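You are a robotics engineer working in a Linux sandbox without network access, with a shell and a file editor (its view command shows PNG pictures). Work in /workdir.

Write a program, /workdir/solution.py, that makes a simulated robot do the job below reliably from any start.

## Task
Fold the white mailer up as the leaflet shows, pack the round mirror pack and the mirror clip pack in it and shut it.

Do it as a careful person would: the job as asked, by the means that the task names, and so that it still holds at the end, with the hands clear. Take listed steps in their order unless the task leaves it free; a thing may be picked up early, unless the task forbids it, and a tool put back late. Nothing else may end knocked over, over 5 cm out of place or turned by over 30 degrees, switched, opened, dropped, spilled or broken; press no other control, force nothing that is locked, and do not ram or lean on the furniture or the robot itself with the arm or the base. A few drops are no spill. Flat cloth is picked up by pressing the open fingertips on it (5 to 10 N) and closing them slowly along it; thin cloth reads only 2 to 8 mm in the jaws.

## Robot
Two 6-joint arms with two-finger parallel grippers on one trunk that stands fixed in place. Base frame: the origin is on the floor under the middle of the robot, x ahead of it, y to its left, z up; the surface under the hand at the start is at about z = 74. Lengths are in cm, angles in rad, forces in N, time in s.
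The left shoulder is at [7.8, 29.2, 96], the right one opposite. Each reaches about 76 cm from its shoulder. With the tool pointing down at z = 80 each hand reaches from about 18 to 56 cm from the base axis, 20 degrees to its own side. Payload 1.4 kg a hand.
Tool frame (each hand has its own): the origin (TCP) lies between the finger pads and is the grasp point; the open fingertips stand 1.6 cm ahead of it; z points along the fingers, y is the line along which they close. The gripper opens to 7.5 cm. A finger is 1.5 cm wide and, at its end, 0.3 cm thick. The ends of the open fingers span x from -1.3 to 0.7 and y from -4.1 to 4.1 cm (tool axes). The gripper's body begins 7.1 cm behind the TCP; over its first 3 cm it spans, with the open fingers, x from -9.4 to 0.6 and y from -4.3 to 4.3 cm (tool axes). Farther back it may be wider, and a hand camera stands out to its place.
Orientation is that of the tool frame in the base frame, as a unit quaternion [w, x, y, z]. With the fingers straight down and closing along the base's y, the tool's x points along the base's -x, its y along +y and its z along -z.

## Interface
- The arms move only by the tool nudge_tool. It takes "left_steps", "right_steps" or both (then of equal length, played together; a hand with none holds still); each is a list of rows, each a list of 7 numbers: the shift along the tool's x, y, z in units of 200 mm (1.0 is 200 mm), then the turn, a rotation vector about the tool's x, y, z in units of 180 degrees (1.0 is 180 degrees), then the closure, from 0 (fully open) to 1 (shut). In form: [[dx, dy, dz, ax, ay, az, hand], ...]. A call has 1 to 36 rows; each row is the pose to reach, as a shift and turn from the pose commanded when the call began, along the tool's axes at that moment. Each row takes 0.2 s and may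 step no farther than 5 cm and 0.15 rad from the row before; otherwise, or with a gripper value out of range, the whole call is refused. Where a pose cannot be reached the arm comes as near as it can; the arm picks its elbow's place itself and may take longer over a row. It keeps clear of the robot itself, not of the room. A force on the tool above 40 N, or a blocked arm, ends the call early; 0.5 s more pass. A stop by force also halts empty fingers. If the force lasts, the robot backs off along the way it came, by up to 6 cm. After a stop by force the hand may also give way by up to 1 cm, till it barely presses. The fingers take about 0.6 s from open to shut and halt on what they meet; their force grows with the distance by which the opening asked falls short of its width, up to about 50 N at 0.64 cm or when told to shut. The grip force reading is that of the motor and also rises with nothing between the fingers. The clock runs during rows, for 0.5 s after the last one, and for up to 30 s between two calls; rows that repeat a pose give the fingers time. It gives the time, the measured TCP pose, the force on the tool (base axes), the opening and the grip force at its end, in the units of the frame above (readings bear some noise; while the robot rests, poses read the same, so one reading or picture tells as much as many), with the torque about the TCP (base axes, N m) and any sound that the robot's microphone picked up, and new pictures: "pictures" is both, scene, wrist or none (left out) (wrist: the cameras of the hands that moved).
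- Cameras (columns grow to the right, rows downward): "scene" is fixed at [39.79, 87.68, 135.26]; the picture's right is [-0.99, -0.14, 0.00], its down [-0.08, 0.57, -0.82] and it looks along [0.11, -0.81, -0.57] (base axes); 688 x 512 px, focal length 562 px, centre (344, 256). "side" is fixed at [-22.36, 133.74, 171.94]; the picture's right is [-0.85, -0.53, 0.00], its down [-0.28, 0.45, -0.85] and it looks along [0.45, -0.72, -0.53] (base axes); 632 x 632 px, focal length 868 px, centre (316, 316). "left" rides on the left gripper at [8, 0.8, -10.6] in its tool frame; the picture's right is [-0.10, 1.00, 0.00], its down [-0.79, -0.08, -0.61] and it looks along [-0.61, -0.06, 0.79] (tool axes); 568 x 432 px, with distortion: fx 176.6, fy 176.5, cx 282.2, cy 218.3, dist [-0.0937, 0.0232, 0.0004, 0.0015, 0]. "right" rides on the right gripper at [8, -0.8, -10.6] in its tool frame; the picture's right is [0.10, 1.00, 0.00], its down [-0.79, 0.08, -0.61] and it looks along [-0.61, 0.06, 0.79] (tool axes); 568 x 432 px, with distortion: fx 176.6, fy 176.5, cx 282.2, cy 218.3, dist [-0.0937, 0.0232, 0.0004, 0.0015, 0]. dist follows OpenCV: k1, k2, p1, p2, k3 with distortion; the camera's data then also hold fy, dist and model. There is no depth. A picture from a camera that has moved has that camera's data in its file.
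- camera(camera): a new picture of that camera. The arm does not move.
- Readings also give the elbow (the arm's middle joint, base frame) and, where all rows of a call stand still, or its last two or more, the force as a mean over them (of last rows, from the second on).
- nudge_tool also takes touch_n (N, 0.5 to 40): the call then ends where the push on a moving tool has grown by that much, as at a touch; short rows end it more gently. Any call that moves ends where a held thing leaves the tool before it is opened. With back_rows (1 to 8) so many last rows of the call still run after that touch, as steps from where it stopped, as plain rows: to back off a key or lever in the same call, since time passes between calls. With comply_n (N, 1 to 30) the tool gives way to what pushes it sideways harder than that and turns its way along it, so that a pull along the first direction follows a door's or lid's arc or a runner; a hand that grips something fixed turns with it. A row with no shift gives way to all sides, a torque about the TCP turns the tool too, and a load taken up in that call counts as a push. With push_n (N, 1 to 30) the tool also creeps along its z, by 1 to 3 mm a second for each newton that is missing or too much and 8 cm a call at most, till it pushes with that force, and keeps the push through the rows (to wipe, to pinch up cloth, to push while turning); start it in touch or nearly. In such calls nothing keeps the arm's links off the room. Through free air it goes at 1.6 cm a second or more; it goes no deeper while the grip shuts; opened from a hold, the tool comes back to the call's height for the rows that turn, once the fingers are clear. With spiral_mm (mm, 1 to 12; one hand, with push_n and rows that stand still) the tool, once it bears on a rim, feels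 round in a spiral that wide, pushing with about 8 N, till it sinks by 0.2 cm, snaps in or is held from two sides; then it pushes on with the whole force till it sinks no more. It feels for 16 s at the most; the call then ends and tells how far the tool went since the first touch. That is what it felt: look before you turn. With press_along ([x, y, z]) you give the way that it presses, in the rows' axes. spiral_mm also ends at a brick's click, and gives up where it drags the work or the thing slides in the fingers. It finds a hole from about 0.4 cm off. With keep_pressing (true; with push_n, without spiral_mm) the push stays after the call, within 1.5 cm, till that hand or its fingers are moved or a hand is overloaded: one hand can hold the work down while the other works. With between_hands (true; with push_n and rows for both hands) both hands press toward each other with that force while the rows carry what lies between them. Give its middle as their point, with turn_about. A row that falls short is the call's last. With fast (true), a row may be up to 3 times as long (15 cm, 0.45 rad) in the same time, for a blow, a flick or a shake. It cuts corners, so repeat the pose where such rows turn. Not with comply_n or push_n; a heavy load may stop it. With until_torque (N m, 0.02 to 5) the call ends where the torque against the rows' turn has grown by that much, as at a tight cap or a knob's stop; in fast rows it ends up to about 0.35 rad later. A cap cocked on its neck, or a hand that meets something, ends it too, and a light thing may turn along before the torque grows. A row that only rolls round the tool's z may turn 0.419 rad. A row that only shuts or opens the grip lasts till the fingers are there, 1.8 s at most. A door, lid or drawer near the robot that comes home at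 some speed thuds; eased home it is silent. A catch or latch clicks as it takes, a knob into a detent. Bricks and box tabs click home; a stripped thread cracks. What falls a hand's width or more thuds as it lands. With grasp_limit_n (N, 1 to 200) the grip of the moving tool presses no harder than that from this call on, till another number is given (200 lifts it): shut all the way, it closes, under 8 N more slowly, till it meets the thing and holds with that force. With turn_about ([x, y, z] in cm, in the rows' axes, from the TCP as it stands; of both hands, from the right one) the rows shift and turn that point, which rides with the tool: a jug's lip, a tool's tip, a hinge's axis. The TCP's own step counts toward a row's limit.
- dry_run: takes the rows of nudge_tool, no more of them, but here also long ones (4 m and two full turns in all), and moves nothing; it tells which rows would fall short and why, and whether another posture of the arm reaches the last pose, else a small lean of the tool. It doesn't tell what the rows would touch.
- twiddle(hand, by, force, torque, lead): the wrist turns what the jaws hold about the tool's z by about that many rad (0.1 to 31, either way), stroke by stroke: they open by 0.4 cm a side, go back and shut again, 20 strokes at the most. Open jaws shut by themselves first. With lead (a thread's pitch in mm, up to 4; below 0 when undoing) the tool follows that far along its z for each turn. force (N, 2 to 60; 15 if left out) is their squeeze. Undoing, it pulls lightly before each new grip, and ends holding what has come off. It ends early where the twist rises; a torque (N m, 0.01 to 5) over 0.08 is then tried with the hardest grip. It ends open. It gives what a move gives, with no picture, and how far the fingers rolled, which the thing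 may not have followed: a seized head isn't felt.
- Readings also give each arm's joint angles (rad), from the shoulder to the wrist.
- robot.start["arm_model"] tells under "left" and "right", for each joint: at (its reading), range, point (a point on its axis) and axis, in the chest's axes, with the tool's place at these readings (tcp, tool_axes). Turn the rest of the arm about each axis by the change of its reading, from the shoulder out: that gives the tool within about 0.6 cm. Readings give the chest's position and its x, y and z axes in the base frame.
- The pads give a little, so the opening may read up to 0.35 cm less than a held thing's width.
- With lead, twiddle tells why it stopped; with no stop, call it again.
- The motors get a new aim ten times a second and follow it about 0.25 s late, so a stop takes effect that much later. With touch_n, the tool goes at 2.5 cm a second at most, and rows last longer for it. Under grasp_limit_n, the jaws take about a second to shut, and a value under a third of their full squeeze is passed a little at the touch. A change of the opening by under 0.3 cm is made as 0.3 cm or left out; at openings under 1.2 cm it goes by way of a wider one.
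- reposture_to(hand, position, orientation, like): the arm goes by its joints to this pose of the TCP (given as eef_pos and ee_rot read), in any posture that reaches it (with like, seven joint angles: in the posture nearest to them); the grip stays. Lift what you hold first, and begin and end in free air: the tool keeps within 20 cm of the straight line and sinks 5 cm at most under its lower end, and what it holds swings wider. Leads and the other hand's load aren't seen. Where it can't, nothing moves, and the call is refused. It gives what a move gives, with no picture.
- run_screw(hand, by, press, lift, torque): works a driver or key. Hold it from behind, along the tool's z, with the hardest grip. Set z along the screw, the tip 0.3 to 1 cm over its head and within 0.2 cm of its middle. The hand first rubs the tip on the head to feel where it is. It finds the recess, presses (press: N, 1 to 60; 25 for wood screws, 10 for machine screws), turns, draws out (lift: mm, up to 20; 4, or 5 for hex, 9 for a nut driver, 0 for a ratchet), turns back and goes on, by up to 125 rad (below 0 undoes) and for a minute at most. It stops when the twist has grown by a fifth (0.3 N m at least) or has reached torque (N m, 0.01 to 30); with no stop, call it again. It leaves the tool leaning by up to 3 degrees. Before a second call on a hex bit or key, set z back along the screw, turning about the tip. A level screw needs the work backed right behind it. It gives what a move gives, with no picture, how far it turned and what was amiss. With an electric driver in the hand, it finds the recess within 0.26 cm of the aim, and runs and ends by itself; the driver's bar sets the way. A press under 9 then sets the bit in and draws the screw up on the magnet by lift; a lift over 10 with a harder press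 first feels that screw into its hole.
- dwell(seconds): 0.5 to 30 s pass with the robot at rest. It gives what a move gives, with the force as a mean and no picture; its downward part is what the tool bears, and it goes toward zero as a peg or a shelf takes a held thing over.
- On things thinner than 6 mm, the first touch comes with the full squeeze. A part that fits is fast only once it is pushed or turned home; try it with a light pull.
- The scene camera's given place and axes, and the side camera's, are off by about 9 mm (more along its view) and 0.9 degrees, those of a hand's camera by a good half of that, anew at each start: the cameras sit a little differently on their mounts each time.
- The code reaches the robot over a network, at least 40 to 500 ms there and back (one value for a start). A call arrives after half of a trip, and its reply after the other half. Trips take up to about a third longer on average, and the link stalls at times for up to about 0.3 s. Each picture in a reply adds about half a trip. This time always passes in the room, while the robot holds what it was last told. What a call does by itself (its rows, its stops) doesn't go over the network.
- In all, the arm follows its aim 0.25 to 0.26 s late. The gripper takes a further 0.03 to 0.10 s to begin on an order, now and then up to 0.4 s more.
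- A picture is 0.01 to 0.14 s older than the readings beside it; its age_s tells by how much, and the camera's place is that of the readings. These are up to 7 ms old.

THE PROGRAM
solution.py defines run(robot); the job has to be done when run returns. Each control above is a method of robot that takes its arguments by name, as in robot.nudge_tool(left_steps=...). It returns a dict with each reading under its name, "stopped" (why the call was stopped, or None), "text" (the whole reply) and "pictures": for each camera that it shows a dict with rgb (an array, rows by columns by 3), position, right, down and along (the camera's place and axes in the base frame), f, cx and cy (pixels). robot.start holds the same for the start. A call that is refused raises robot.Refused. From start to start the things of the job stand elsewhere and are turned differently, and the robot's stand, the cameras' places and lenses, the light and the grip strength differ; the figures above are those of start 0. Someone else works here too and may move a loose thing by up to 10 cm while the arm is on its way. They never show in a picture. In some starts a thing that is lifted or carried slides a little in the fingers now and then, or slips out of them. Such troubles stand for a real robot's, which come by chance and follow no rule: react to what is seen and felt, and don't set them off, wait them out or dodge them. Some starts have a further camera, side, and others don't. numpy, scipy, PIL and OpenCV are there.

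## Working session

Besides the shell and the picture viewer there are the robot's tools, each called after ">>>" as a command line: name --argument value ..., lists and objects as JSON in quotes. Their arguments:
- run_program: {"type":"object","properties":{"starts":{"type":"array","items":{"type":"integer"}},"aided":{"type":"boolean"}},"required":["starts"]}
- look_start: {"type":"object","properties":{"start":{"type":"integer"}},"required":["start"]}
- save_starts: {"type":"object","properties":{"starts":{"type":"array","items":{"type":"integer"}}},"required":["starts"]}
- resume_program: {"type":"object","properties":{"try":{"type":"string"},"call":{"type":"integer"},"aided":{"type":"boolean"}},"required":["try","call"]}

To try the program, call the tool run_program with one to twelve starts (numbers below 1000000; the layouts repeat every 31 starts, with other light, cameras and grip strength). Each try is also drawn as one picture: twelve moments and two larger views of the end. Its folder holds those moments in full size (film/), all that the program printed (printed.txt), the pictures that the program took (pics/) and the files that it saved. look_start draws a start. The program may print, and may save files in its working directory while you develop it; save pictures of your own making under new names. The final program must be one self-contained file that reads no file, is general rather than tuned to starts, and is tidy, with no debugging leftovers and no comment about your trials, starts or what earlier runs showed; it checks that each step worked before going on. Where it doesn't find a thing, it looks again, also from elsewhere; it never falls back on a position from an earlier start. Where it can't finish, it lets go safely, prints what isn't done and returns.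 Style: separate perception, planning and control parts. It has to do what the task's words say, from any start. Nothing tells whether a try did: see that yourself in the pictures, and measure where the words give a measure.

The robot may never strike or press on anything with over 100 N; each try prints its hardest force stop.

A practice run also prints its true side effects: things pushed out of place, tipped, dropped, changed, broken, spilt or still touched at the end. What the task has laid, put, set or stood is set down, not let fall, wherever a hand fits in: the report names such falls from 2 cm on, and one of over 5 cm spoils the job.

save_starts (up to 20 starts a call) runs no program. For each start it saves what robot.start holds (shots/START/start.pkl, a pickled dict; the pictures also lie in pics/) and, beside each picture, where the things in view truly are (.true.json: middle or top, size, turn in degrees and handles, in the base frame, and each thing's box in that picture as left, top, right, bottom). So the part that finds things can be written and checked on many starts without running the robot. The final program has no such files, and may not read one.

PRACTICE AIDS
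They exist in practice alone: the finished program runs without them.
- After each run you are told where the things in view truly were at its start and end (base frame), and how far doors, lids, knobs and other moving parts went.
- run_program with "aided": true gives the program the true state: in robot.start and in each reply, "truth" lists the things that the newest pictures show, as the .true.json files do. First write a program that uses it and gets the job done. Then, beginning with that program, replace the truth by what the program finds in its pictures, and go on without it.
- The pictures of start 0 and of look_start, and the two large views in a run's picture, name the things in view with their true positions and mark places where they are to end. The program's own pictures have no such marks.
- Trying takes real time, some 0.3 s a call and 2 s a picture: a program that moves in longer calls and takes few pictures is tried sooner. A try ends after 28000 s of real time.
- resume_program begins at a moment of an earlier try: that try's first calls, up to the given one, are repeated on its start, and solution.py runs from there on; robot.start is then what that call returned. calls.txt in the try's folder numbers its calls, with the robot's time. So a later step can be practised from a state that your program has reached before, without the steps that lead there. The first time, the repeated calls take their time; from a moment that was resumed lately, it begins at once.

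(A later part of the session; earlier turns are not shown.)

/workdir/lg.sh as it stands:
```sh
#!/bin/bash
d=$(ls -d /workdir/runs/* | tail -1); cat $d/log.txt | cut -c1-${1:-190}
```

```bash
cd /workdir; ./lg.sh | sed 's/rot.*F/F/; s/open.*//; s/[0-9]* \[39[^{]*//' | paste -s | sed 's/\t [0-9]* l goal/\n/g; s/\t/ /g'
```

```text
 118 l goal [-9.8 11.   3. ] err [-0.18  0.48 -0.24] F [-3.8  2.9  2.4]   {'lfe': 84}
 [-9.8 16.   3. ] err [-0.2   0.09 -0.14] F [ 4.  -1.6 -1.9]   {'lfe': 41} waited {'lfe': 41}
 [-9.8 11.   3. ] err [-0.2   0.55 -0.21] F [-4.2  4.   1.5]   {'lfe': 83} waited {'lfe': 85}
 [-9.8 16.   3. ] err [-0.21  0.11 -0.  ] F [ 3.3 -1.1 -2.1]   {'lfe': 49}
 [-9.8 11.   3. ] err [-0.2   0.44 -0.28] F [-2.9  2.6  2. ]   {'lfe': 84}
 [-9.8 16.   3. ] err [-0.18  0.09 -0.11] F [ 4.1 -3.  -3.1]   {'lfe': 49}
 [-9.8  9.5  3. ] err [-0.26  0.64 -0.33] F [-3.5  4.   1.6]   {'lfe': 109}
 [-9.8 16.   3. ] err [-0.19  0.09 -0.11] F [ 4.  -2.1 -3. ]   {'lfe': 55}
 [-9.8  8.   3. ] err [-0.14  0.57 -0.4 ] F [-3.9  4.   1.7]   {'lfe': 134}
 [-9.8 16.   3. ] err [-0.22  0.07 -0.19] F [ 3.  -1.6 -1.8]   {'lfe': 70}
 [-9.8  6.8  2.5] err [-0.17  0.63 -0.4 ] F [-3.4  3.2  1.8]   {'lfe': 150}
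 [-9.8 16.   3. ] err [-0.2   0.08 -0.18] F [ 4.3 -2.1 -2.4]   {'lfe': 78}
 [-9.8  6.5  1.2] err [-0.14  0.54 -0.3 ] F [-3.2  2.3  2.8]   {'lfe': 168}
 [-9.8 16.   3. ] err [-0.29 -0.04 -0.11] F [ 3.9 -1.4 -1.9]   {'lfe': 88} waited {'lfe': 88} MARK m1 call 180
```

```bash
cd /workdir && ls && ls runs | tail -5
```

```text
__pycache__
ctl.py
dev.py
ident.py
lg.sh
mont.py
pics
runs
shots
solution.py
start0
t.py
v
vis.py
010_start1
011_start1
012_start1
013_start1
014_start1
```

```bash
cd /workdir && cat dev.py && cat vis.py && cat ctl.py && cat solution.py
```

```text
import numpy as np, pickle, os, json
from scipy.spatial.transform import Rotation as Rot
from PIL import Image
np.set_printoptions(precision=2, suppress=True, linewidth=200)
def Rq(q): return Rot.from_quat([q[1],q[2],q[3],q[0]]).as_matrix()
def qR(R):
    x,y,z,w=Rot.from_matrix(R).as_quat(); return [float(w),float(x),float(y),float(z)]
def rv(v): return Rot.from_rotvec(v).as_matrix()
def Rx(d): return rv([np.radians(d),0,0])
def Ry(d): return rv([0,np.radians(d),0])
def Rz(d): return rv([0,0,np.radians(d)])
def T(R=np.eye(3),p=(0,0,0)):
    M=np.eye(4); M[:3,:3]=R; M[:3,3]=p; return M
def inv(M): return T(M[:3,:3].T,-M[:3,:3].T@M[:3,3])
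def ap(M,p): return np.asarray(p,float)@M[:3,:3].T+M[:3,3]
def log(R): return Rot.from_matrix(R).as_rotvec()
DOWN=np.diag([-1.,1,-1])
TIP=np.array([-0.3,0,1.6])
def at(p,R,pt=TIP): return T(R,np.asarray(p,float)-R@np.asarray(pt,float))
def lerp(A,B,s,pt=TIP):
    R=A[:3,:3]@rv(s*log(A[:3,:3].T@B[:3,:3]))
    return at((1-s)*ap(A,pt)+s*ap(B,pt),R,pt)
class Kin:
    def __init__(s,m,chest):
        k=[0,1,3,4,5,6]
        s.q0=np.array(m['at'])[k]; s.rng=np.array(m['range'])[k]; s.pt=np.array(m['point'])[k]+chest
        s.ax=np.array(m['axis'])[k]; s.ax/=np.linalg.norm(s.ax,axis=1)[:,None]
        s.M=T(Rot.from_matrix(np.array(m['tool_axes']).T).as_matrix(),np.array(m['tcp'])+chest)
    def fk(s,q,full=False):
        G=np.eye(4); P=[];A=[]
        for i in range(6):
            P.append(ap(G,s.pt[i])); A.append(G[:3,:3]@s.ax[i])
            R=rv(s.ax[i]*(q[i]-s.q0[i])); G=G@T(R,s.pt[i]-R@s.pt[i])
        M=G@s.M
        return (M,np.array(P),np.array(A)) if full else M
    def jac(s,q):
        M,P,A=s.fk(q,True); return M,np.vstack([np.cross(A,M[:3,3]-P).T,A.T])
    def ik(s,M,q=None,n=40):
        q=np.array(s.q0 if q is None else q,float); W=np.array([1,1,1,20,20,20.])
        for _ in range(n):
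            C,J=s.jac(q); e=np.r_[M[:3,3]-C[:3,3],log(M[:3,:3]@C[:3,:3].T)]*W
            if np.abs(e).max()<.005: break
            J=J*W[:,None]; d=np.linalg.solve(J.T@J+.5*np.eye(6),J.T@e); d*=min(1,.4/np.abs(d).max())
            q=np.clip(q+d,s.rng[:,0],s.rng[:,1])
        return q,float(np.linalg.norm(e))
H=('left','right')
class Bot:
    def __init__(s,robot,state=None):
        s.r=robot; s.last=robot.start; s.f=open('log.txt','w'); s.n=0; s.hist=[]; s.dry=False
        if state is None:
            s.kin={h:Kin(robot.start['arm_model'][h],np.array(robot.start['chest position'])) for h in H}
            s.cmd={h:s.meas(h) for h in H}; s.grip={h:0. for h in H}; s.mem={}
        else:
            s.kin,s.cmd,s.grip,s.mem,s.n=pickle.load(open(state,'rb'))
    def log(s,*a): print(*a,file=s.f,flush=True)
    def mark(s,name):
        pickle.dump((s.kin,s.cmd,s.grip,s.mem,s.n),open(f'{name}.pkl','wb')); s.log('MARK',name,'call',s.n)
    def meas(s,h): return T(Rq(s.last[h+'_ee_rot']),s.last[h+'_eef_pos'])
    def q(s,h): return np.array(s.last[h+'_joint angles'])[[0,1,3,4,5,6]]
    def force(s,h): return np.array(s.last.get(h+'_mean force',s.last[h+'_wrist_force']))
    def call(s,name,**k):
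        r=getattr(s.r,name)(**k); s.n+=1
        if 'left_eef_pos' in r:
            s.last=r
        if r['stopped']: s.log('  STOP',s.n,r['stopped'][:150])
        for l in r['text'].split('\n'):
            if 'sound' in l or 'heard' in l or 'short' in l or 'click' in l: s.log('  TEXT',s.n,l[:200])
        return r
    def go(s,left=None,right=None,step=2.5,turn=.12,hold=0,**kw):
        """each hand: a list of poses or (pose, grip)"""
        way={}
        for h,w in zip(H,(left,right)):
            if w is None: continue
            if not isinstance(w,list): w=[w]
            g=s.grip[h]; o=[(s.cmd[h],g)]
            for x in w:
                if isinstance(x,tuple): g=x[1]; x=x[0]
                o.append((o[-1][0] if x is None else x,g))
            way[h]=o
        n=max(len(w) for w in way.values())
        for w in way.values(): w+= [w[-1]]*(n-len(w))
        rows={h:[] for h in way}
        for i in range(1,n):
            m=1
            for w in way.values():
                A,B=w[i-1][0],w[i][0]
                m=max(m,np.linalg.norm(A[:3,3]-B[:3,3])/step,np.linalg.norm(log(A[:3,:3].T@B[:3,:3]))/turn)
            m=int(np.ceil(m-1e-6))
            for h,w in way.items():
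                for j in range(1,m+1): rows[h].append((lerp(w[i-1][0],w[i][0],j/m),w[i-1][1]+(w[i][1]-w[i-1][1])*j/m))
        for h in rows:
            q=s.q(h)
            for M,g in rows[h]:
                q,e=s.kin[h].ik(M,q)
                if e>.1: s.log('UNREACHABLE',h,ap(M,TIP),q,e); raise RuntimeError('unreachable')
        for h in rows: rows[h]+=[rows[h][-1]]*hold
        N=len(next(iter(rows.values()))); pics=kw.pop('pictures',None)
        for a in range(0,N,36):
            k=dict(kw)
            for h in rows:
                I=inv(s.cmd[h]); k[h+'_steps']=[[*map(float,(I@M)[:3,3]/20),*map(float,log((I@M)[:3,:3])/np.pi),float(np.clip(g,0,1))] for M,g in rows[h][a:a+36]]
            if s.dry:
                d=s.call('dry_run',**{x:k[x] for x in k if x.endswith('_steps')})
                if 'fall short' in d['text']: raise RuntimeError('short')
            if pics and a+36>=N: k['pictures']=pics
            r=s.call('nudge_tool',**k)
            if r['stopped'] and 'stopped in row' in r['stopped']:
                i=int(r['stopped'].split('stopped in row')[1].split()[0].strip(':,'))-1+a
                for h in rows:
                    A=rows[h][i-1][0] if i>a else s.cmd[h]; B=rows[h][i][0]; d=B[:3,3]-A[:3,3]
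                    u=(s.meas(h)[:3,3]-A[:3,3])@d/max(d@d,1e-9)
                    s.cmd[h]=lerp(A,B,u); s.grip[h]=rows[h][i][1]
                break
            for h in rows: s.cmd[h],s.grip[h]=rows[h][min(a+35,N-1)]
        s.hist.append((s.n,{h:(s.cmd[h].copy(),s.meas(h),s.q(h),s.force(h),np.array(s.last[h+'_ft_torque'])) for h in H}))
        return r
    def settle(s,h,M,n=3,tol=.08,gain=1.):
        for _ in range(n):
            e=ap(M,TIP)-ap(s.meas(h),TIP)
            if np.linalg.norm(e)<tol: break
            s.go(**{h:T(p=gain*e)@s.cmd[h]})
    def snap(s,cam,name=None):
        r=s.call('camera',camera=cam); p=r['pictures'][cam]
        if name:
            Image.fromarray(p['rgb']).save(name+'.png')
            pickle.dump(dict(pic=p,truth=r.get('truth'),meas={h:s.meas(h) for h in H},q={h:s.q(h) for h in H},cmd=dict(s.cmd),open={h:s.last[h+'_opening'] for h in H}),open(name+'.pkl','wb'))
        return r
    def truth(s,cams=('side','scene')):
        t=s.mem.setdefault('truth',{}); new={}
        for c in cams:
            for x in s.call('camera',camera=c)['truth']: new[x['name'].replace('white mailer ','')]=x
        t.update(new); return new
    def angles(s,tag='',cams=('side',)):
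        t=s.truth(cams); m=t.get('white mailer',{})
        s.log(tag,s.n,m.get('centre'),m.get('yaw'),m.get('tilt'),{''.join(w[0] for w in k.split()):round(v['now']) for k,v in sorted(t.items()) if 'now' in v and abs(v['now'])>.9})
        return t
    def state(s,h,B=np.eye(4),tag=''):
        I=inv(B); s.log(tag,s.n,h,'cmd',ap(I@s.cmd[h],TIP),'meas',ap(I@s.meas(h),TIP),'rot',np.degrees(I[:3,:3]@log(s.meas(h)[:3,:3]@s.cmd[h][:3,:3].T)).round(1),'F',(I[:3,:3]@s.force(h)).round(1),'open',s.last[h+'_opening'])
def boxframe(truth):
    t={x['name']:x for x in truth}; m=t['white mailer']
    return T(Rz(m['yaw']+90),[m['centre'][0],m['centre'][1],74.])

def ori(yaw=0,az=0,tilt=0):
    """tool turned by yaw about the vertical, then the fingers swung by tilt toward the azimuth az"""
    return Rz(az)@Ry(-tilt)@Rz(-az)@Rz(yaw)@DOWN
from dev import *
import cv2
from scipy.ndimage import map_coordinates
from scipy.optimize import least_squares
def campose(p): return T(Rot.from_matrix(np.array([p['right'],p['down'],p['along']]).T).as_matrix(),p['position'])
def proj(p,X):
    x=X[...,0]/X[...,2]; y=X[...,1]/X[...,2]
    if 'dist' in p:
        k1,k2,p1,p2,k3=p['dist']; r=x*x+y*y; f=1+k1*r+k2*r*r+k3*r**3
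        x,y=x*f+2*p1*x*y+p2*(r+2*x*x),y*f+p1*(r+2*y*y)+2*p2*x*y
    return np.stack([p['f']*x+p['cx'],p.get('fy',p['f'])*y+p['cy']],-1)
def rectify(p,CB,x=(-16,35),y=(-27,27),s=20,z=.3):
    gx,gy=np.meshgrid(np.arange(x[0],x[1],1/s),np.arange(y[1],y[0],-1/s))
    uv=proj(p,ap(CB,np.stack([gx,gy,gx*0+z],-1))).astype(np.float32)
    return cv2.remap(p['rgb'],uv[...,0],uv[...,1],cv2.INTER_CUBIC)
def chroma(rgb):
    f=cv2.GaussianBlur(rgb.astype(np.float32),(0,0),.7); return np.log((f[...,0]+3)/(f[...,2]+3))
HALF=[(-12.3,0),(-12.6,.7),(-13.3,1.0),(-13.3,10.5),(-13.05,10.55),(-12.85,14.2),(-11.5,16.65),(-7.4,16.65),(-6.75,16.6),(-6.75,17.55),(-6.35,17.7),(-6.1,24.65),(-4.7,24.65),(-4.5,25),(-2.5,25),(-2.3,24.65),
 (2.3,24.65),(2.5,25),(4.5,25),(4.7,24.65),(6.1,24.65),(6.35,17.7),(6.75,17.55),(6.75,16.6),(7.4,16.65),(11.5,16.65),(12.85,14.2),(13.05,10.55),(13.75,9.9),(14.2,11.3),(15.2,12.6),(17,14.1),(19,15.35),(23.7,15.35),(25.75,9.72),(26.32,9.7),(26.4,9.1),(30.4,9.1),(31.8,8.4),(32.5,7)]
OUT=np.array(HALF+[(x,-y) for x,y in HALF[::-1][:-1]])
def samples(poly,d=.5):
    P=[];N=[];I=[]
    for i,(a,b) in enumerate(zip(poly,np.roll(poly,-1,0))):
        L=np.linalg.norm(b-a)
        if L<1.2: continue
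        t=(b-a)/L
        for u in np.linspace(.35,L-.35,max(2,int(L/d))): P.append(a+u*t); N.append([-t[1],t[0]]); I.append(i)
    return np.array(P),np.array(N),np.array(I)
SP,SN,SI=samples(OUT)
def fit_flat(p,CB,ranges=(14,8,4,3,3),mask=None):
    ch=chroma(p['rgb']); gray=cv2.GaussianBlur(p['rgb'].astype(np.float32).mean(2),(0,0),.7)
    for R in ranges:
        eye=inv(CB)[:3,3]; facing=((eye[:2]-SP)*SN).sum(1)>0
        X=np.c_[SP,np.where(facing,.15,.3)]; 
        u=proj(p,ap(CB,X)); t=proj(p,ap(CB,X+.05*np.c_[SN[:,1],-SN[:,0],0*SN[:,0]]))-u; t/=np.linalg.norm(t,axis=1)[:,None]
        n=np.c_[-t[:,1],t[:,0]]; n*=np.sign(((proj(p,ap(CB,X+.05*np.c_[SN,0*SN[:,0]]))-u)*n).sum(1))[:,None]
        s=np.arange(-R-2,R+2.01,.5); G=u[:,None]+s[None,:,None]*n[:,None]
        v=map_coordinates(ch,[G[...,1],G[...,0]],order=1,cval=np.nan); g=map_coordinates(gray,[G[...,1],G[...,0]],order=1,cval=np.nan)
        d=v[:,6:]-v[:,:-6]; d=d[:,1:-1]; ss=s[4:-4]; okb=(g[:,:-8]>.6*g[:,8:])
        d=np.where(np.isnan(d)|~okb,0,d); k=d.argmax(1); a=np.arange(len(k)); ok=(d[a,k]>.12)&(k>0)&(k<d.shape[1]-1)&(ap(CB,X)[:,2]>2)
        k=np.clip(k,1,d.shape[1]-2); den=d[a,k-1]-2*d[a,k]+d[a,k+1]; off=ss[k]+.5*np.clip(.5*(d[a,k-1]-d[a,k+1])/np.where(den<-1e-6,den,-1),-1,1)
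        if mask is not None: ok&=map_coordinates(mask,[u[:,1],u[:,0]],order=0,cval=1)==0
        tg=u+off[:,None]*n
        f=least_squares(lambda w:((proj(p,ap(T(rv(w[:3]),w[3:])@CB,X[ok]))-tg[ok])*n[ok]).sum(1),np.zeros(6),loss='cauchy',f_scale=max(.5,R/5))
        CB=T(rv(f.x[:3]),f.x[3:])@CB
    sc=np.abs(((proj(p,ap(CB,X+.05*np.c_[SN,0*SN[:,0]]))-proj(p,ap(CB,X)))*n).sum(1))/.05
    return CB,ok,f.fun,sc[ok]
def draw(p,CB):
    im=p['rgb'].copy()
    for u in proj(p,ap(CB,np.c_[SP,SP[:,0]*0+.3])):
        if np.abs(u).max()<2000: cv2.circle(im,(int(round(u[0])),int(round(u[1]))),0,(255,0,0))
    return im
from vis import *
def rod(a,t):
    K=np.array([[0,-a[2],a[1]],[a[2],0,-a[0]],[-a[1],a[0],0]]); return np.eye(3)+np.sin(t)*K+(1-np.cos(t))*K@K
def rv(v):
    t=np.sqrt(v[0]**2+v[1]**2+v[2]**2); return rod(np.asarray(v)/t,t) if t>1e-12 else np.eye(3)
def log(R): return cv2.Rodrigues(np.ascontiguousarray(R))[0].ravel()
def X6(x): return T(rv(x[:3]),x[3:6])
def cross(a,b): return np.stack([a[...,1]*b[...,2]-a[...,2]*b[...,1],a[...,2]*b[...,0]-a[...,0]*b[...,2],a[...,0]*b[...,1]-a[...,1]*b[...,0]],-1)
KP=np.array([80,80,80,10,10,10.])
SIG=np.r_[[.03]*6,[.008]*3,[.4]*3,[.002,.004,.004,.15,.15,.15],.002,.002,.008,.003]
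class Arm:
    def __init__(s,m,chest):
        k=[0,1,3,4,5,6]
        s.q0=np.array(m['at'])[k]; s.rng=np.array(m['range'])[k]; s.pt=np.array(m['point'])[k]+chest
        s.ax=np.array(m['axis'])[k]; s.ax/=np.linalg.norm(s.ax,axis=1)[:,None]
        s.M=T(Rot.from_matrix(np.array(m['tool_axes']).T).as_matrix(),np.array(m['tcp'])+chest)
        s.x=np.zeros(22); s.mount=None
    def chain(s,q):
        R=np.eye(3); p=np.zeros(3); P=np.empty((6,3)); A=np.empty((6,3))
        for i in range(6):
            P[i]=R@s.pt[i]+p; A[i]=R@s.ax[i]; R=R@rod(s.ax[i],q[i]-s.q0[i]); p=P[i]-R@s.pt[i]
        return T(R,p)@s.M,P,A
    def grav(s,q):
        M,P,A=s.chain(q); C=np.array([(P[2]+P[1])/2,(P[2]+P[3])/2,P[4],ap(M,[-4.4,0,-11])]); m=np.array([1.2,1.2,.8,1.])
        return np.array([(m[f:]*.0981)@(cross(C[f:]-P[j],np.array([0,0,-1.]))@A[j]) for j,f in ((1,0),(2,1),(3,2),(4,3))])
    def true(s,q,x=None,full=False,g=None):
        x=s.x if x is None else x; d=x[:6].copy(); d[1:5]+=x[18:22]*(s.grav(q) if g is None else g)
        M,P,A=s.chain(q+d); M=X6(x[12:18])@M
        return (M,P,A) if full else M
    def cam(s,q,x=None,g=None):
        x=s.x if x is None else x; return s.true(q,x,g=g)@s.mount@X6(x[6:12])
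    def ik(s,G,q,true=True,n=30):
        q=np.array(q,float); W=np.array([1,1,1,20,20,20.])
        for _ in range(n):
            M,P,A=s.true(q,full=True) if true else s.chain(q); e=np.r_[G[:3,3]-M[:3,3],log(G[:3,:3]@M[:3,:3].T)]*W
            if np.abs(e).max()<.004: break
            J=np.vstack([cross(A,M[:3,3]-P).T,A.T])*W[:,None]; d=np.linalg.solve(J.T@J+.5*np.eye(6),J.T@e); d*=min(1,.4/np.abs(d).max())
            q=np.clip(q+d,s.rng[:,0]+.04*true,s.rng[:,1]-.04*true)
        return q,float(np.linalg.norm(e))
    def lag(s,q):
        M,P,A=s.chain(q); r=np.linalg.norm((P[3]-P[1])[:2])/100; r2=np.linalg.norm((P[3]-P[2])[:2])/100
        return np.array([.006,.008+.04*r,.003+.06*r2,.012,.012,.011])
    def give(s,q,F,pt=TIP):
        M,P,A=s.chain(q); return cross(A,ap(M,pt)-P)@F/100/KP
class Bot2(Bot):
    def __init__(s,robot,state=None):
        s.r=robot; s.last=robot.start; s.f=open('log.txt','w'); s.n=0; s.hist=[]; s.dry=True
        if state is None:
            s.kin={h:Arm(robot.start['arm_model'][h],np.array(robot.start['chest position'])) for h in H}
            s.cmd={h:s.meas(h) for h in H}; s.grip={h:0. for h in H}; s.mem={'goal':{h:s.meas(h) for h in H},'F':{h:np.zeros(3) for h in H}}
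            for h in H: s.kin[h].mount=inv(s.meas(h))@campose(robot.start['pictures'][h])
        else:
            s.kin,s.cmd,s.grip,s.mem,s.n=pickle.load(open(state,'rb'))
        s.B=s.mem.get('B',np.eye(4))
    def mark(s,name): s.mem['B']=s.B; Bot.mark(s,name)
    def q(s,h): return s.kin[h].ik(s.meas(h),Bot.q(s,h),true=False)[0]
    def pose(s,h): return s.kin[h].true(s.q(h))
    def tip(s,h,pt=TIP): return ap(inv(s.B)@s.pose(h),pt)
    def go(s,left=None,right=None,step=3,turn=.1,hold=1,fresh=False,**kw):
        """waypoints: dict(p=,R=,g=,F=,pt=) in the box frame"""
        way={}
        for h,w in zip(H,(left,right)):
            if w is None: continue
            o=[(s.pose(h) if fresh else s.mem['goal'][h],s.grip[h],s.mem['F'][h])]
            for x in (w if isinstance(w,list) else [w]):
                M,g,F=o[-1]; L=inv(s.B)@M; pt=x.get('pt',TIP)
                o.append((s.B@at(x.get('p',ap(L,pt))+np.array(x.get('d',[0,0,0.])),x.get('R',L[:3,:3]),pt),x.get('g',g),s.B[:3,:3]@x.get('F',np.zeros(3))))
            way[h]=o
        n=max(len(w) for w in way.values())
        for w in way.values(): w+=[w[-1]]*(n-len(w))
        pts={h:[] for h in way}
        for i in range(1,n):
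            m=1
            for w in way.values():
                A,B=w[i-1][0],w[i][0]
                m=max(m,np.linalg.norm(A[:3,3]-B[:3,3])/step,np.linalg.norm(log(A[:3,:3].T@B[:3,:3]))/turn,np.linalg.norm(w[i][2]-w[i-1][2])/(2*step))
            m=int(np.ceil(m-1e-6))
            for h,w in way.items():
                for j in range(1,m+1): u=j/m; pts[h].append((lerp(w[i-1][0],w[i][0],u),w[i-1][1]+(w[i][1]-w[i-1][1])*u,w[i-1][2]+(w[i][2]-w[i-1][2])*u))
        rows={}
        for h in pts:
            K=s.kin[h]; q=s.q(h); ql=K.ik(way[h][0][0],q)[0]; gl=K.give(ql,way[h][0][2]); d=s.mem.setdefault('dir',{}).get(h,np.zeros(6)); rows[h]=[]
            for M,g,F in pts[h]:
                q,e=K.ik(M,ql)
                if e>.1: s.log('UNREACHABLE',h,ap(inv(s.B)@M,TIP),q,e); raise RuntimeError('unreachable')
                gv=K.give(q,F); dq=q-ql+.1*(gv-gl); d=np.where(np.abs(dq)>.0006,np.sign(dq),d); ql=q; gl=gv
                rows[h].append((K.chain(np.clip(q+d*K.lag(q)+gv,K.rng[:,0]+.01,K.rng[:,1]-.01))[0],g))
            s.mem['dir'][h]=d
        out={h:[] for h in rows}
        for i in range(len(next(iter(rows.values())))):
            pv={h:rows[h][i-1][0] if i else s.cmd[h] for h in rows}
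            m=int(np.ceil(max(max(np.linalg.norm(pv[h][:3,3]-rows[h][i][0][:3,3])/4.9,np.linalg.norm(log(pv[h][:3,:3].T@rows[h][i][0][:3,:3]))/.145,.1) for h in rows)))
            for h in rows: out[h]+=[(lerp(pv[h],rows[h][i][0],j/m,np.zeros(3)),rows[h][i][1]) for j in range(1,m+1)]
        for h in out: out[h]+=[out[h][-1]]*hold
        N=len(next(iter(out.values())))
        for a in range(0,N,36):
            k={}
            for h in out:
                I=inv(s.cmd[h]); k[h+'_steps']=[[*map(float,(I@M)[:3,3]/20),*map(float,log((I@M)[:3,:3])/np.pi),float(np.clip(g,0,1))] for M,g in out[h][a:a+36]]
            if s.dry and 'fall short' in s.call('dry_run',**k)['text']: raise RuntimeError('short')
            r=s.call('nudge_tool',**k,**kw)
            for h in out: s.cmd[h],s.grip[h]=out[h][min(a+35,N-1)]
            if r['stopped']: raise RuntimeError('stopped')
        for h in out: s.mem['goal'][h]=pts[h][-1][0]; s.mem['F'][h]=pts[h][-1][2]
        return r
    def state(s,h,tag=''):
        I=inv(s.B); G=s.mem['goal'][h]; M=s.pose(h)
        s.log(tag,s.n,h[0],'goal',ap(I@G,TIP),'err',ap(I@M,TIP)-ap(I@G,TIP),'rot',np.degrees(I[:3,:3]@log(M[:3,:3]@G[:3,:3].T)).round(1),'F',(I[:3,:3]@s.force(h)).round(1),'open',s.last[h+'_opening'])
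    def calibrate(s,B):
        mask=np.zeros((432,568),np.uint8); mask[185:,150:420]=1; s.B=B; D=[]
        for h,sg in (('left',1),('right',-1)):
            o='right' if h=='left' else 'left'; s.B=T(p=[0,0,74])
            s.go(**{o:dict(p=[28,-sg*36,16],R=DOWN)}); s.B=B
            for p,yaw,az,tilt in [([0,8,13],0,0,0),([0,8,12],-70,-60,15),([3,0,7],-45,-45,30),([-4,2,7],30,-60,15),([5,14,7],50,0,20),([-2,16,7],-30,0,0),([-6,12,9],-90,-90,25),([8,6,9],0,-20,25)]:
                try: s.go(**{h:dict(p=np.array(p)*[1,sg,1],R=ori(sg*yaw,sg*az,tilt))})
                except RuntimeError: continue
                s.state(h); pic=s.call('camera',camera=h)['pictures'][h]; q=s.q(h)
                CB,ok,res,sc=fit_flat(pic,inv(s.kin[h].cam(q))@B,ranges=(25,14,8,4,3,3),mask=mask)
                if (np.abs(res)<1).sum()>70: D.append((h,q,inv(CB),s.kin[h].grav(q)))
        def res(x):
            o=[]; Bx=B@T(Rz(x[46]),[x[44],x[45],0])
            for h,q,BC,g in D:
                E=inv(s.kin[h].cam(q,x[:22] if h=='left' else x[22:44],g))@Bx@BC; o.append(np.r_[E[:3,3]/.08,log(E[:3,:3])/.005])
            return np.r_[np.ravel(o),x[:44]/np.r_[SIG,SIG],x[44:]/[.05,.05,.3]]
        f=least_squares(res,np.zeros(47),loss='soft_l1',x_scale=np.r_[SIG,SIG,1,1,1]); s.kin['left'].x=f.x[:22]; s.kin['right'].x=f.x[22:44]
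        s.B=B@T(Rz(f.x[46]),[f.x[44],f.x[45],0]); s.log('calib',len(D),np.abs(f.fun[:6*len(D)]).mean(),f.x[44:],f.x[6:12],f.x[28:34])
        for h in H: s.mem['goal'][h]=s.pose(h)
W=dict
def reframe(b,Bn,hands=H):
    b.B=Bn
def drag(b,Bn,pl=(0,8),pr=(0,-8),F=5):
    b.go(left=W(p=[*pl,8],R=ori(-30,-45,10),g=1),right=W(p=[*pr,8],R=ori(30,45,10),g=1))
    b.go(left=W(p=[*pl,1]),right=W(p=[*pr,1]))
    b.go(left=W(p=[*pl,.3],F=[0,0,-F]),right=W(p=[*pr,.3],F=[0,0,-F]),step=.7)
    D=inv(b.B)@Bn
    b.go(left=W(p=ap(D,[*pl,.3]),R=D[:3,:3]@ori(-30,-45,10),F=[0,0,-F]),right=W(p=ap(D,[*pr,.3]),R=D[:3,:3]@ori(30,45,10),F=[0,0,-F]),step=.7); b.state('left'); b.state('right')
    b.go(left=W(d=[0,0,2]),right=W(d=[0,0,2]),step=1)
    b.B=Bn; b.go(left=W(p=[0,9,10]),right=W(p=[0,-9,10])); locate(b)
def locate(b):
    mask=np.zeros((432,568),np.uint8); mask[185:,150:420]=1; o=[]
    for h in H:
        pic=b.call('camera',camera=h)['pictures'][h]; C=b.kin[h].cam(b.q(h))
        CB,ok,res,sc=fit_flat(pic,inv(C)@b.B,ranges=(30,14,8,4,3,3),mask=mask); D=inv(b.B)@C@CB; o.append([D[0,3],D[1,3],np.degrees(np.arctan2(D[1,0],D[0,0]))])
    b.log('locate',np.array(o).ravel()); x,y,a=np.mean(o,0); b.B=b.B@T(Rz(a),[x,y,0]); b.log(' B',b.B[:2,3],np.degrees(np.arctan2(b.B[1,0],b.B[0,0])))
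import sys; sys.path.insert(0,'/workdir')
from ctl import *
def run(robot):
    b=Bot2(robot,'/workdir/runs/010_start1/m1.pkl'); b.B=T(Rz(-6),[39.6,0,74])
    def mv(y,z=3.5,wait=0,F=0,look=True):
        b.go(left=W(p=[-9.8,y,z],F=[0,-F,0]),step=.7)
        if look: b.state('left'); b.angles(cams=('left',))
        if wait: b.call('dwell',seconds=wait); b.angles('waited',cams=('left',))
    for a in (35,45,55): mv(10.5+.7+6.15*np.cos(np.radians(a)),6.15*np.sin(np.radians(a))-.5,F=3.5,look=False)
    mv(13,3,look=False); mv(11.0,3); mv(16,3,wait=10); mv(13,4,look=False); mv(11.0,3,wait=20); mv(16,3);mv(13,4,look=False); mv(11.0,3); mv(16,3);mv(13,4,look=False);
    mv(9.5,3); mv(16,3); mv(8,3); b.snap('left','a2'); mv(16,3); mv(9,3,look=False); mv(6.8,2.5); mv(9,3,look=False); mv(16,3); mv(9,3,look=False); mv(6.5,1.2); mv(9,3,look=False); mv(16,3,wait=20); b.snap('left','a3')
    b.mark('m1')
```

View /workdir/start0/pics/000_scene.png

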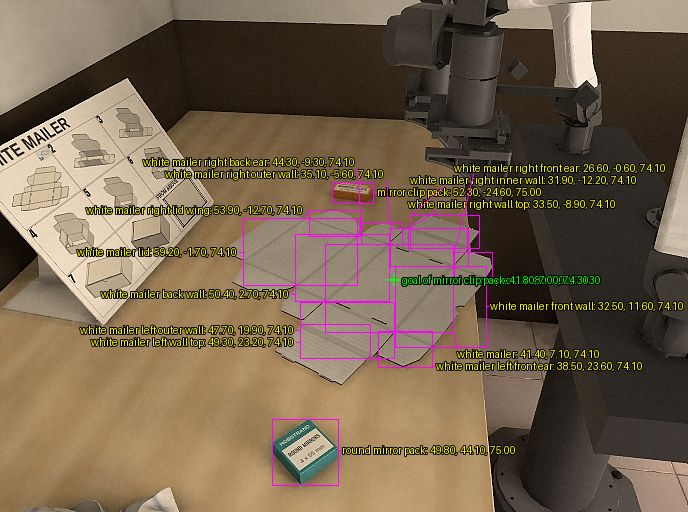

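```bash
cd /workdir && ls v | head -80; cat mont.py lg.sh; cat shots/1/pics/*side.true.json | head -150; ls shots/1/pics; cat runs/014_start1/log.txt | tail -30
```

```text
a.png
b.png
c.png
f0.png
f1.png
f10.png
f11.png
f12.png
f13.png
f14.png
f15.png
f16.png
f17.png
f18.png
f19.png
f2.png
f20.png
f21.png
f22.png
f23.png
f24.png
f25.png
f26.png
f27.png
f28.png
f29.png
f3.png
f30.png
f31.png
f32.png
f33.png
f34.png
f35.png
f36.png
f37.png
f38.png
f39.png
f4.png
f40.png
f41.png
f42.png
f43.png
f44.png
f45.png
f46.png
f47.png
f5.png
f6.png
f7.png
f8.png
f9.png
m.png
import sys,glob
from PIL import Image, ImageDraw
def mont(files,out,cols=4,w=400,crop=None):
    ims=[]
    for f in files:
        im=Image.open(f).convert('RGB')
        if crop: im=im.crop(crop)
        im=im.resize((w,int(w*im.height/im.width)),Image.LANCZOS); ImageDraw.Draw(im).text((3,3),f.split('/')[-1][:-4],fill=(255,255,0)); ims.append(im)
    h=max(i.height for i in ims); W=Image.new('RGB',(w*min(cols,len(ims)),h*((len(ims)+cols-1)//cols)))
    for k,im in enumerate(ims): W.paste(im,((k%cols)*w,(k//cols)*h))
    W.save(out)
if __name__=='__main__':
    a=sys.argv[1:]; cols=int(a[0]); w=int(a[1]); crop=None; a=a[2:]
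    if ',' in a[0]: crop=tuple(map(int,a[0].split(','))); a=a[1:]
    mont(a,'/workdir/v/m.png',cols,w,crop)
#!/bin/bash
d=$(ls -d /workdir/runs/* | tail -1); cat $d/log.txt | cut -c1-${1:-190}
{"time_s": 0.0, "things": [{"name": "white mailer", "centre": [41.9, 0.4, 74.1], "size": [21.6, 13.3, 0.3], "yaw": -102.0, "tilt": 0, "foot_top_z": [74.0, 74.3], "box": [262, 305, 418, 400]}, {"name": "round mirror pack", "centre": [47.3, 37.3, 75.0], "size": [5.8, 5.8, 2.1], "yaw": 138.0, "tilt": 0, "foot_top_z": [74.0, 76.1], "box": [105, 447, 159, 501]}, {"name": "white mailer inside", "top": [42.3, 0.3, 74.3], "size": [17.2, 10.6], "yaw": -102.0}, {"name": "mirror clip pack", "centre": [47.7, -33.3, 75.0], "size": [8.4, 4.4, 2.0], "yaw": -54.0, "tilt": 0, "foot_top_z": [74.0, 76.0], "box": [400, 236, 424, 265]}, {"name": "white mailer right front ear", "centre": [29.4, -10.8, 74.1], "handles": [[29.3, -13.3, 74.1]], "moves": "turns", "axis": [-0.98, 0.21, 0.0], "pivot": [29.8, -7.8, 74.1], "now": -0.0, "shut_open": [90.0, 0.0], "box": [419, 332, 434, 349]}, {"name": "white mailer left front ear", "centre": [35.0, 15.6, 74.1], "handles": [[35.9, 17.9, 74.1]], "moves": "turns", "axis": [0.98, -0.21, 0.0], "pivot": [34.2, 12.7, 74.1], "now": -0.0, "shut_open": [90.0, 0.0], "box": [289, 399, 351, 439]}, {"name": "white mailer right outer wall", "centre": [38.9, -13.5, 74.1], "moves": "turns", "axis": [-0.98, 0.21, 0.0], "pivot": [39.6, -10.2, 74.1], "now": 0.0, "shut_open": [90.0, 0.0], "box": [360, 290, 432, 339]}, {"name": "white mailer right wall top", "centre": [38.1, -17.1, 74.1], "moves": "turns", "axis": [-0.98, 0.21, 0.0], "pivot": [38.2, -16.8, 74.1], "now": 0.0, "shut_open": [90.0, 0.0], "box": [388, 290, 430, 314]}, {"name": "white mailer left wall top", "centre": [45.6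, 17.9, 74.1], "moves": "turns", "axis": [0.98, -0.21, 0.0], "pivot": [45.5, 17.5, 74.1], "now": 0.0, "shut_open": [90.0, 0.0], "box": [223, 375, 279, 423]}, {"name": "white mailer left outer wall", "centre": [44.8, 14.3, 74.1], "moves": "turns", "axis": [0.98, -0.21, 0.0], "pivot": [44.1, 11.0, 74.1], "now": 0.0, "shut_open": [90.0, 0.0], "box": [224, 355, 318, 422]}, {"name": "white mailer right inner wall", "centre": [37.4, -20.7, 74.1], "handles": [[36.9, -23.2, 74.1]], "moves": "turns", "axis": [-0.98, 0.21, 0.0], "pivot": [38.1, -17.4, 74.1], "now": 0.0, "shut_open": [90.0, 0.0], "box": [391, 278, 430, 311]}, {"name": "white mailer left inner wall", "centre": [46.3, 21.4, 74.1], "handles": [[46.9, 23.9, 74.1]], "moves": "turns", "axis": [0.98, -0.21, 0.0], "pivot": [45.7, 18.2, 74.1], "now": 0.0, "shut_open": [90.0, 0.0], "box": [186, 377, 276, 445]}, {"name": "white mailer front wall", "centre": [32.1, 2.4, 74.1], "moves": "turns", "axis": [0.21, 0.98, 0.0], "pivot": [35.4, 1.7, 74.1], "now": 0.0, "shut_open": [90.0, 0.0], "box": [319, 339, 436, 424]}, {"name": "white mailer right back ear", "centre": [48.7, -14.9, 74.1], "handles": [[47.8, -17.2, 74.1]], "moves": "turns", "axis": [-0.98, 0.21, 0.0], "pivot": [49.5, -12.0, 74.1], "now": 0.0, "shut_open": [90.0, 0.0], "box": [334, 282, 381, 305]}, {"name": "white mailer left back ear", "centre": [54.3, 11.5, 74.1], "handles": [[54.5, 14.0, 74.1]], "moves": "turns", "axis": [0.98, -0.21, 0.0], "pivot": [53.9, 8.5, 74.1], "now": 0.0, "shut_open": [90.0, 0.0], "box": [212, 336, 261, 370]}, {"name": "white mailer back wall", "centre": [51.7, -1.7, 74.1], "moves": "turns", "axis": [-0.21, -0.98, 0.0], "pivot": [48.4, -1.0, 74.1], "now": -0.0, "shut_open": [90.0, 0.0], "box": [238, 290, 358, 355]}]}000_left.json
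000_left.png
000_left.true.json
000_right.json
000_right.png
000_right.true.json
000_scene.json
000_scene.png
000_scene.true.json
000_side.json
000_side.png
000_side.true.json
 121 l goal [-9.8 16.   3. ] err [-0.2   0.09 -0.14] rot [0.3 0.3 0. ] F [ 4.  -1.6 -1.9] open 0.0
 122 [39.6, 0.0, 74.1] -95.0 0 {'lfe': 41}
waited 124 [39.6, 0.0, 74.1] -95.0 0 {'lfe': 41}
 128 l goal [-9.8 11.   3. ] err [-0.2   0.55 -0.21] rot [1.  0.5 0.5] F [-4.2  4.   1.5] open 0.0
 129 [39.6, 0.0, 74.1] -95.0 0 {'lfe': 83}
waited 131 [39.6, 0.0, 74.1] -95.0 0 {'lfe': 85}
 133 l goal [-9.8 16.   3. ] err [-0.21  0.11 -0.  ] rot [ 0.2 -0.   0.1] F [ 3.3 -1.1 -2.1] open 0.0
 134 [39.6, 0.0, 74.1] -95.0 0 {'lfe': 49}
 138 l goal [-9.8 11.   3. ] err [-0.2   0.44 -0.28] rot [0.9 0.3 0.2] F [-2.9  2.6  2. ] open 0.0
 139 [39.6, 0.0, 74.1] -95.0 0 {'lfe': 84}
 141 l goal [-9.8 16.   3. ] err [-0.18  0.09 -0.11] rot [0.1 0.4 0.1] F [ 4.1 -3.  -3.1] open 0.0
 142 [39.6, 0.0, 74.1] -95.0 0 {'lfe': 49}
 146 l goal [-9.8  9.5  3. ] err [-0.26  0.64 -0.33] rot [1.3 0.5 0.3] F [-3.5  4.   1.6] open 0.0
 147 [39.6, 0.0, 74.1] -95.0 0 {'lfe': 109}
 149 l goal [-9.8 16.   3. ] err [-0.19  0.09 -0.11] rot [0.2 0.2 0.1] F [ 4.  -2.1 -3. ] open 0.0
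 150 [39.6, 0.0, 74.1] -95.0 0 {'lfe': 55}
 152 l goal [-9.8  8.   3. ] err [-0.14  0.57 -0.4 ] rot [1.3 0.2 0.3] F [-3.9  4.   1.7] open 0.0
 153 [39.6, 0.0, 74.1] -95.0 0 {'lfe': 134}
 156 l goal [-9.8 16.   3. ] err [-0.22  0.07 -0.19] rot [ 0.1  0.3 -0.1] F [ 3.  -1.6 -1.8] open 0.0
 157 [39.6, 0.0, 74.1] -95.0 0 {'lfe': 70}
 161 l goal [-9.8  6.8  2.5] err [-0.17  0.63 -0.4 ] rot [1.4 0.5 0.2] F [-3.4  3.2  1.8] open 0.0
 162 [39.6, 0.0, 74.1] -95.0 0 {'lfe': 150}
 166 l goal [-9.8 16.   3. ] err [-0.2   0.08 -0.18] rot [0.1 0.3 0. ] F [ 4.3 -2.1 -2.4] open 0.0
 167 [39.6, 0.0, 74.1] -95.0 0 {'lfe': 78}
 171 l goal [-9.8  6.5  1.2] err [-0.14  0.54 -0.3 ] rot [1.2 0.2 0.3] F [-3.2  2.3  2.8] open 0.0
 172 [39.6, 0.0, 74.1] -95.0 0 {'lfe': 168}
 176 l goal [-9.8 16.   3. ] err [-0.29 -0.04 -0.11] rot [0.2 0.3 0.1] F [ 3.9 -1.4 -1.9] open 0.0
 177 [39.6, 0.0, 74.1] -95.0 0 {'lfe': 88}
waited 179 [39.6, 0.0, 74.1] -95.0 0 {'lfe': 88}
MARK m1 call 180
```

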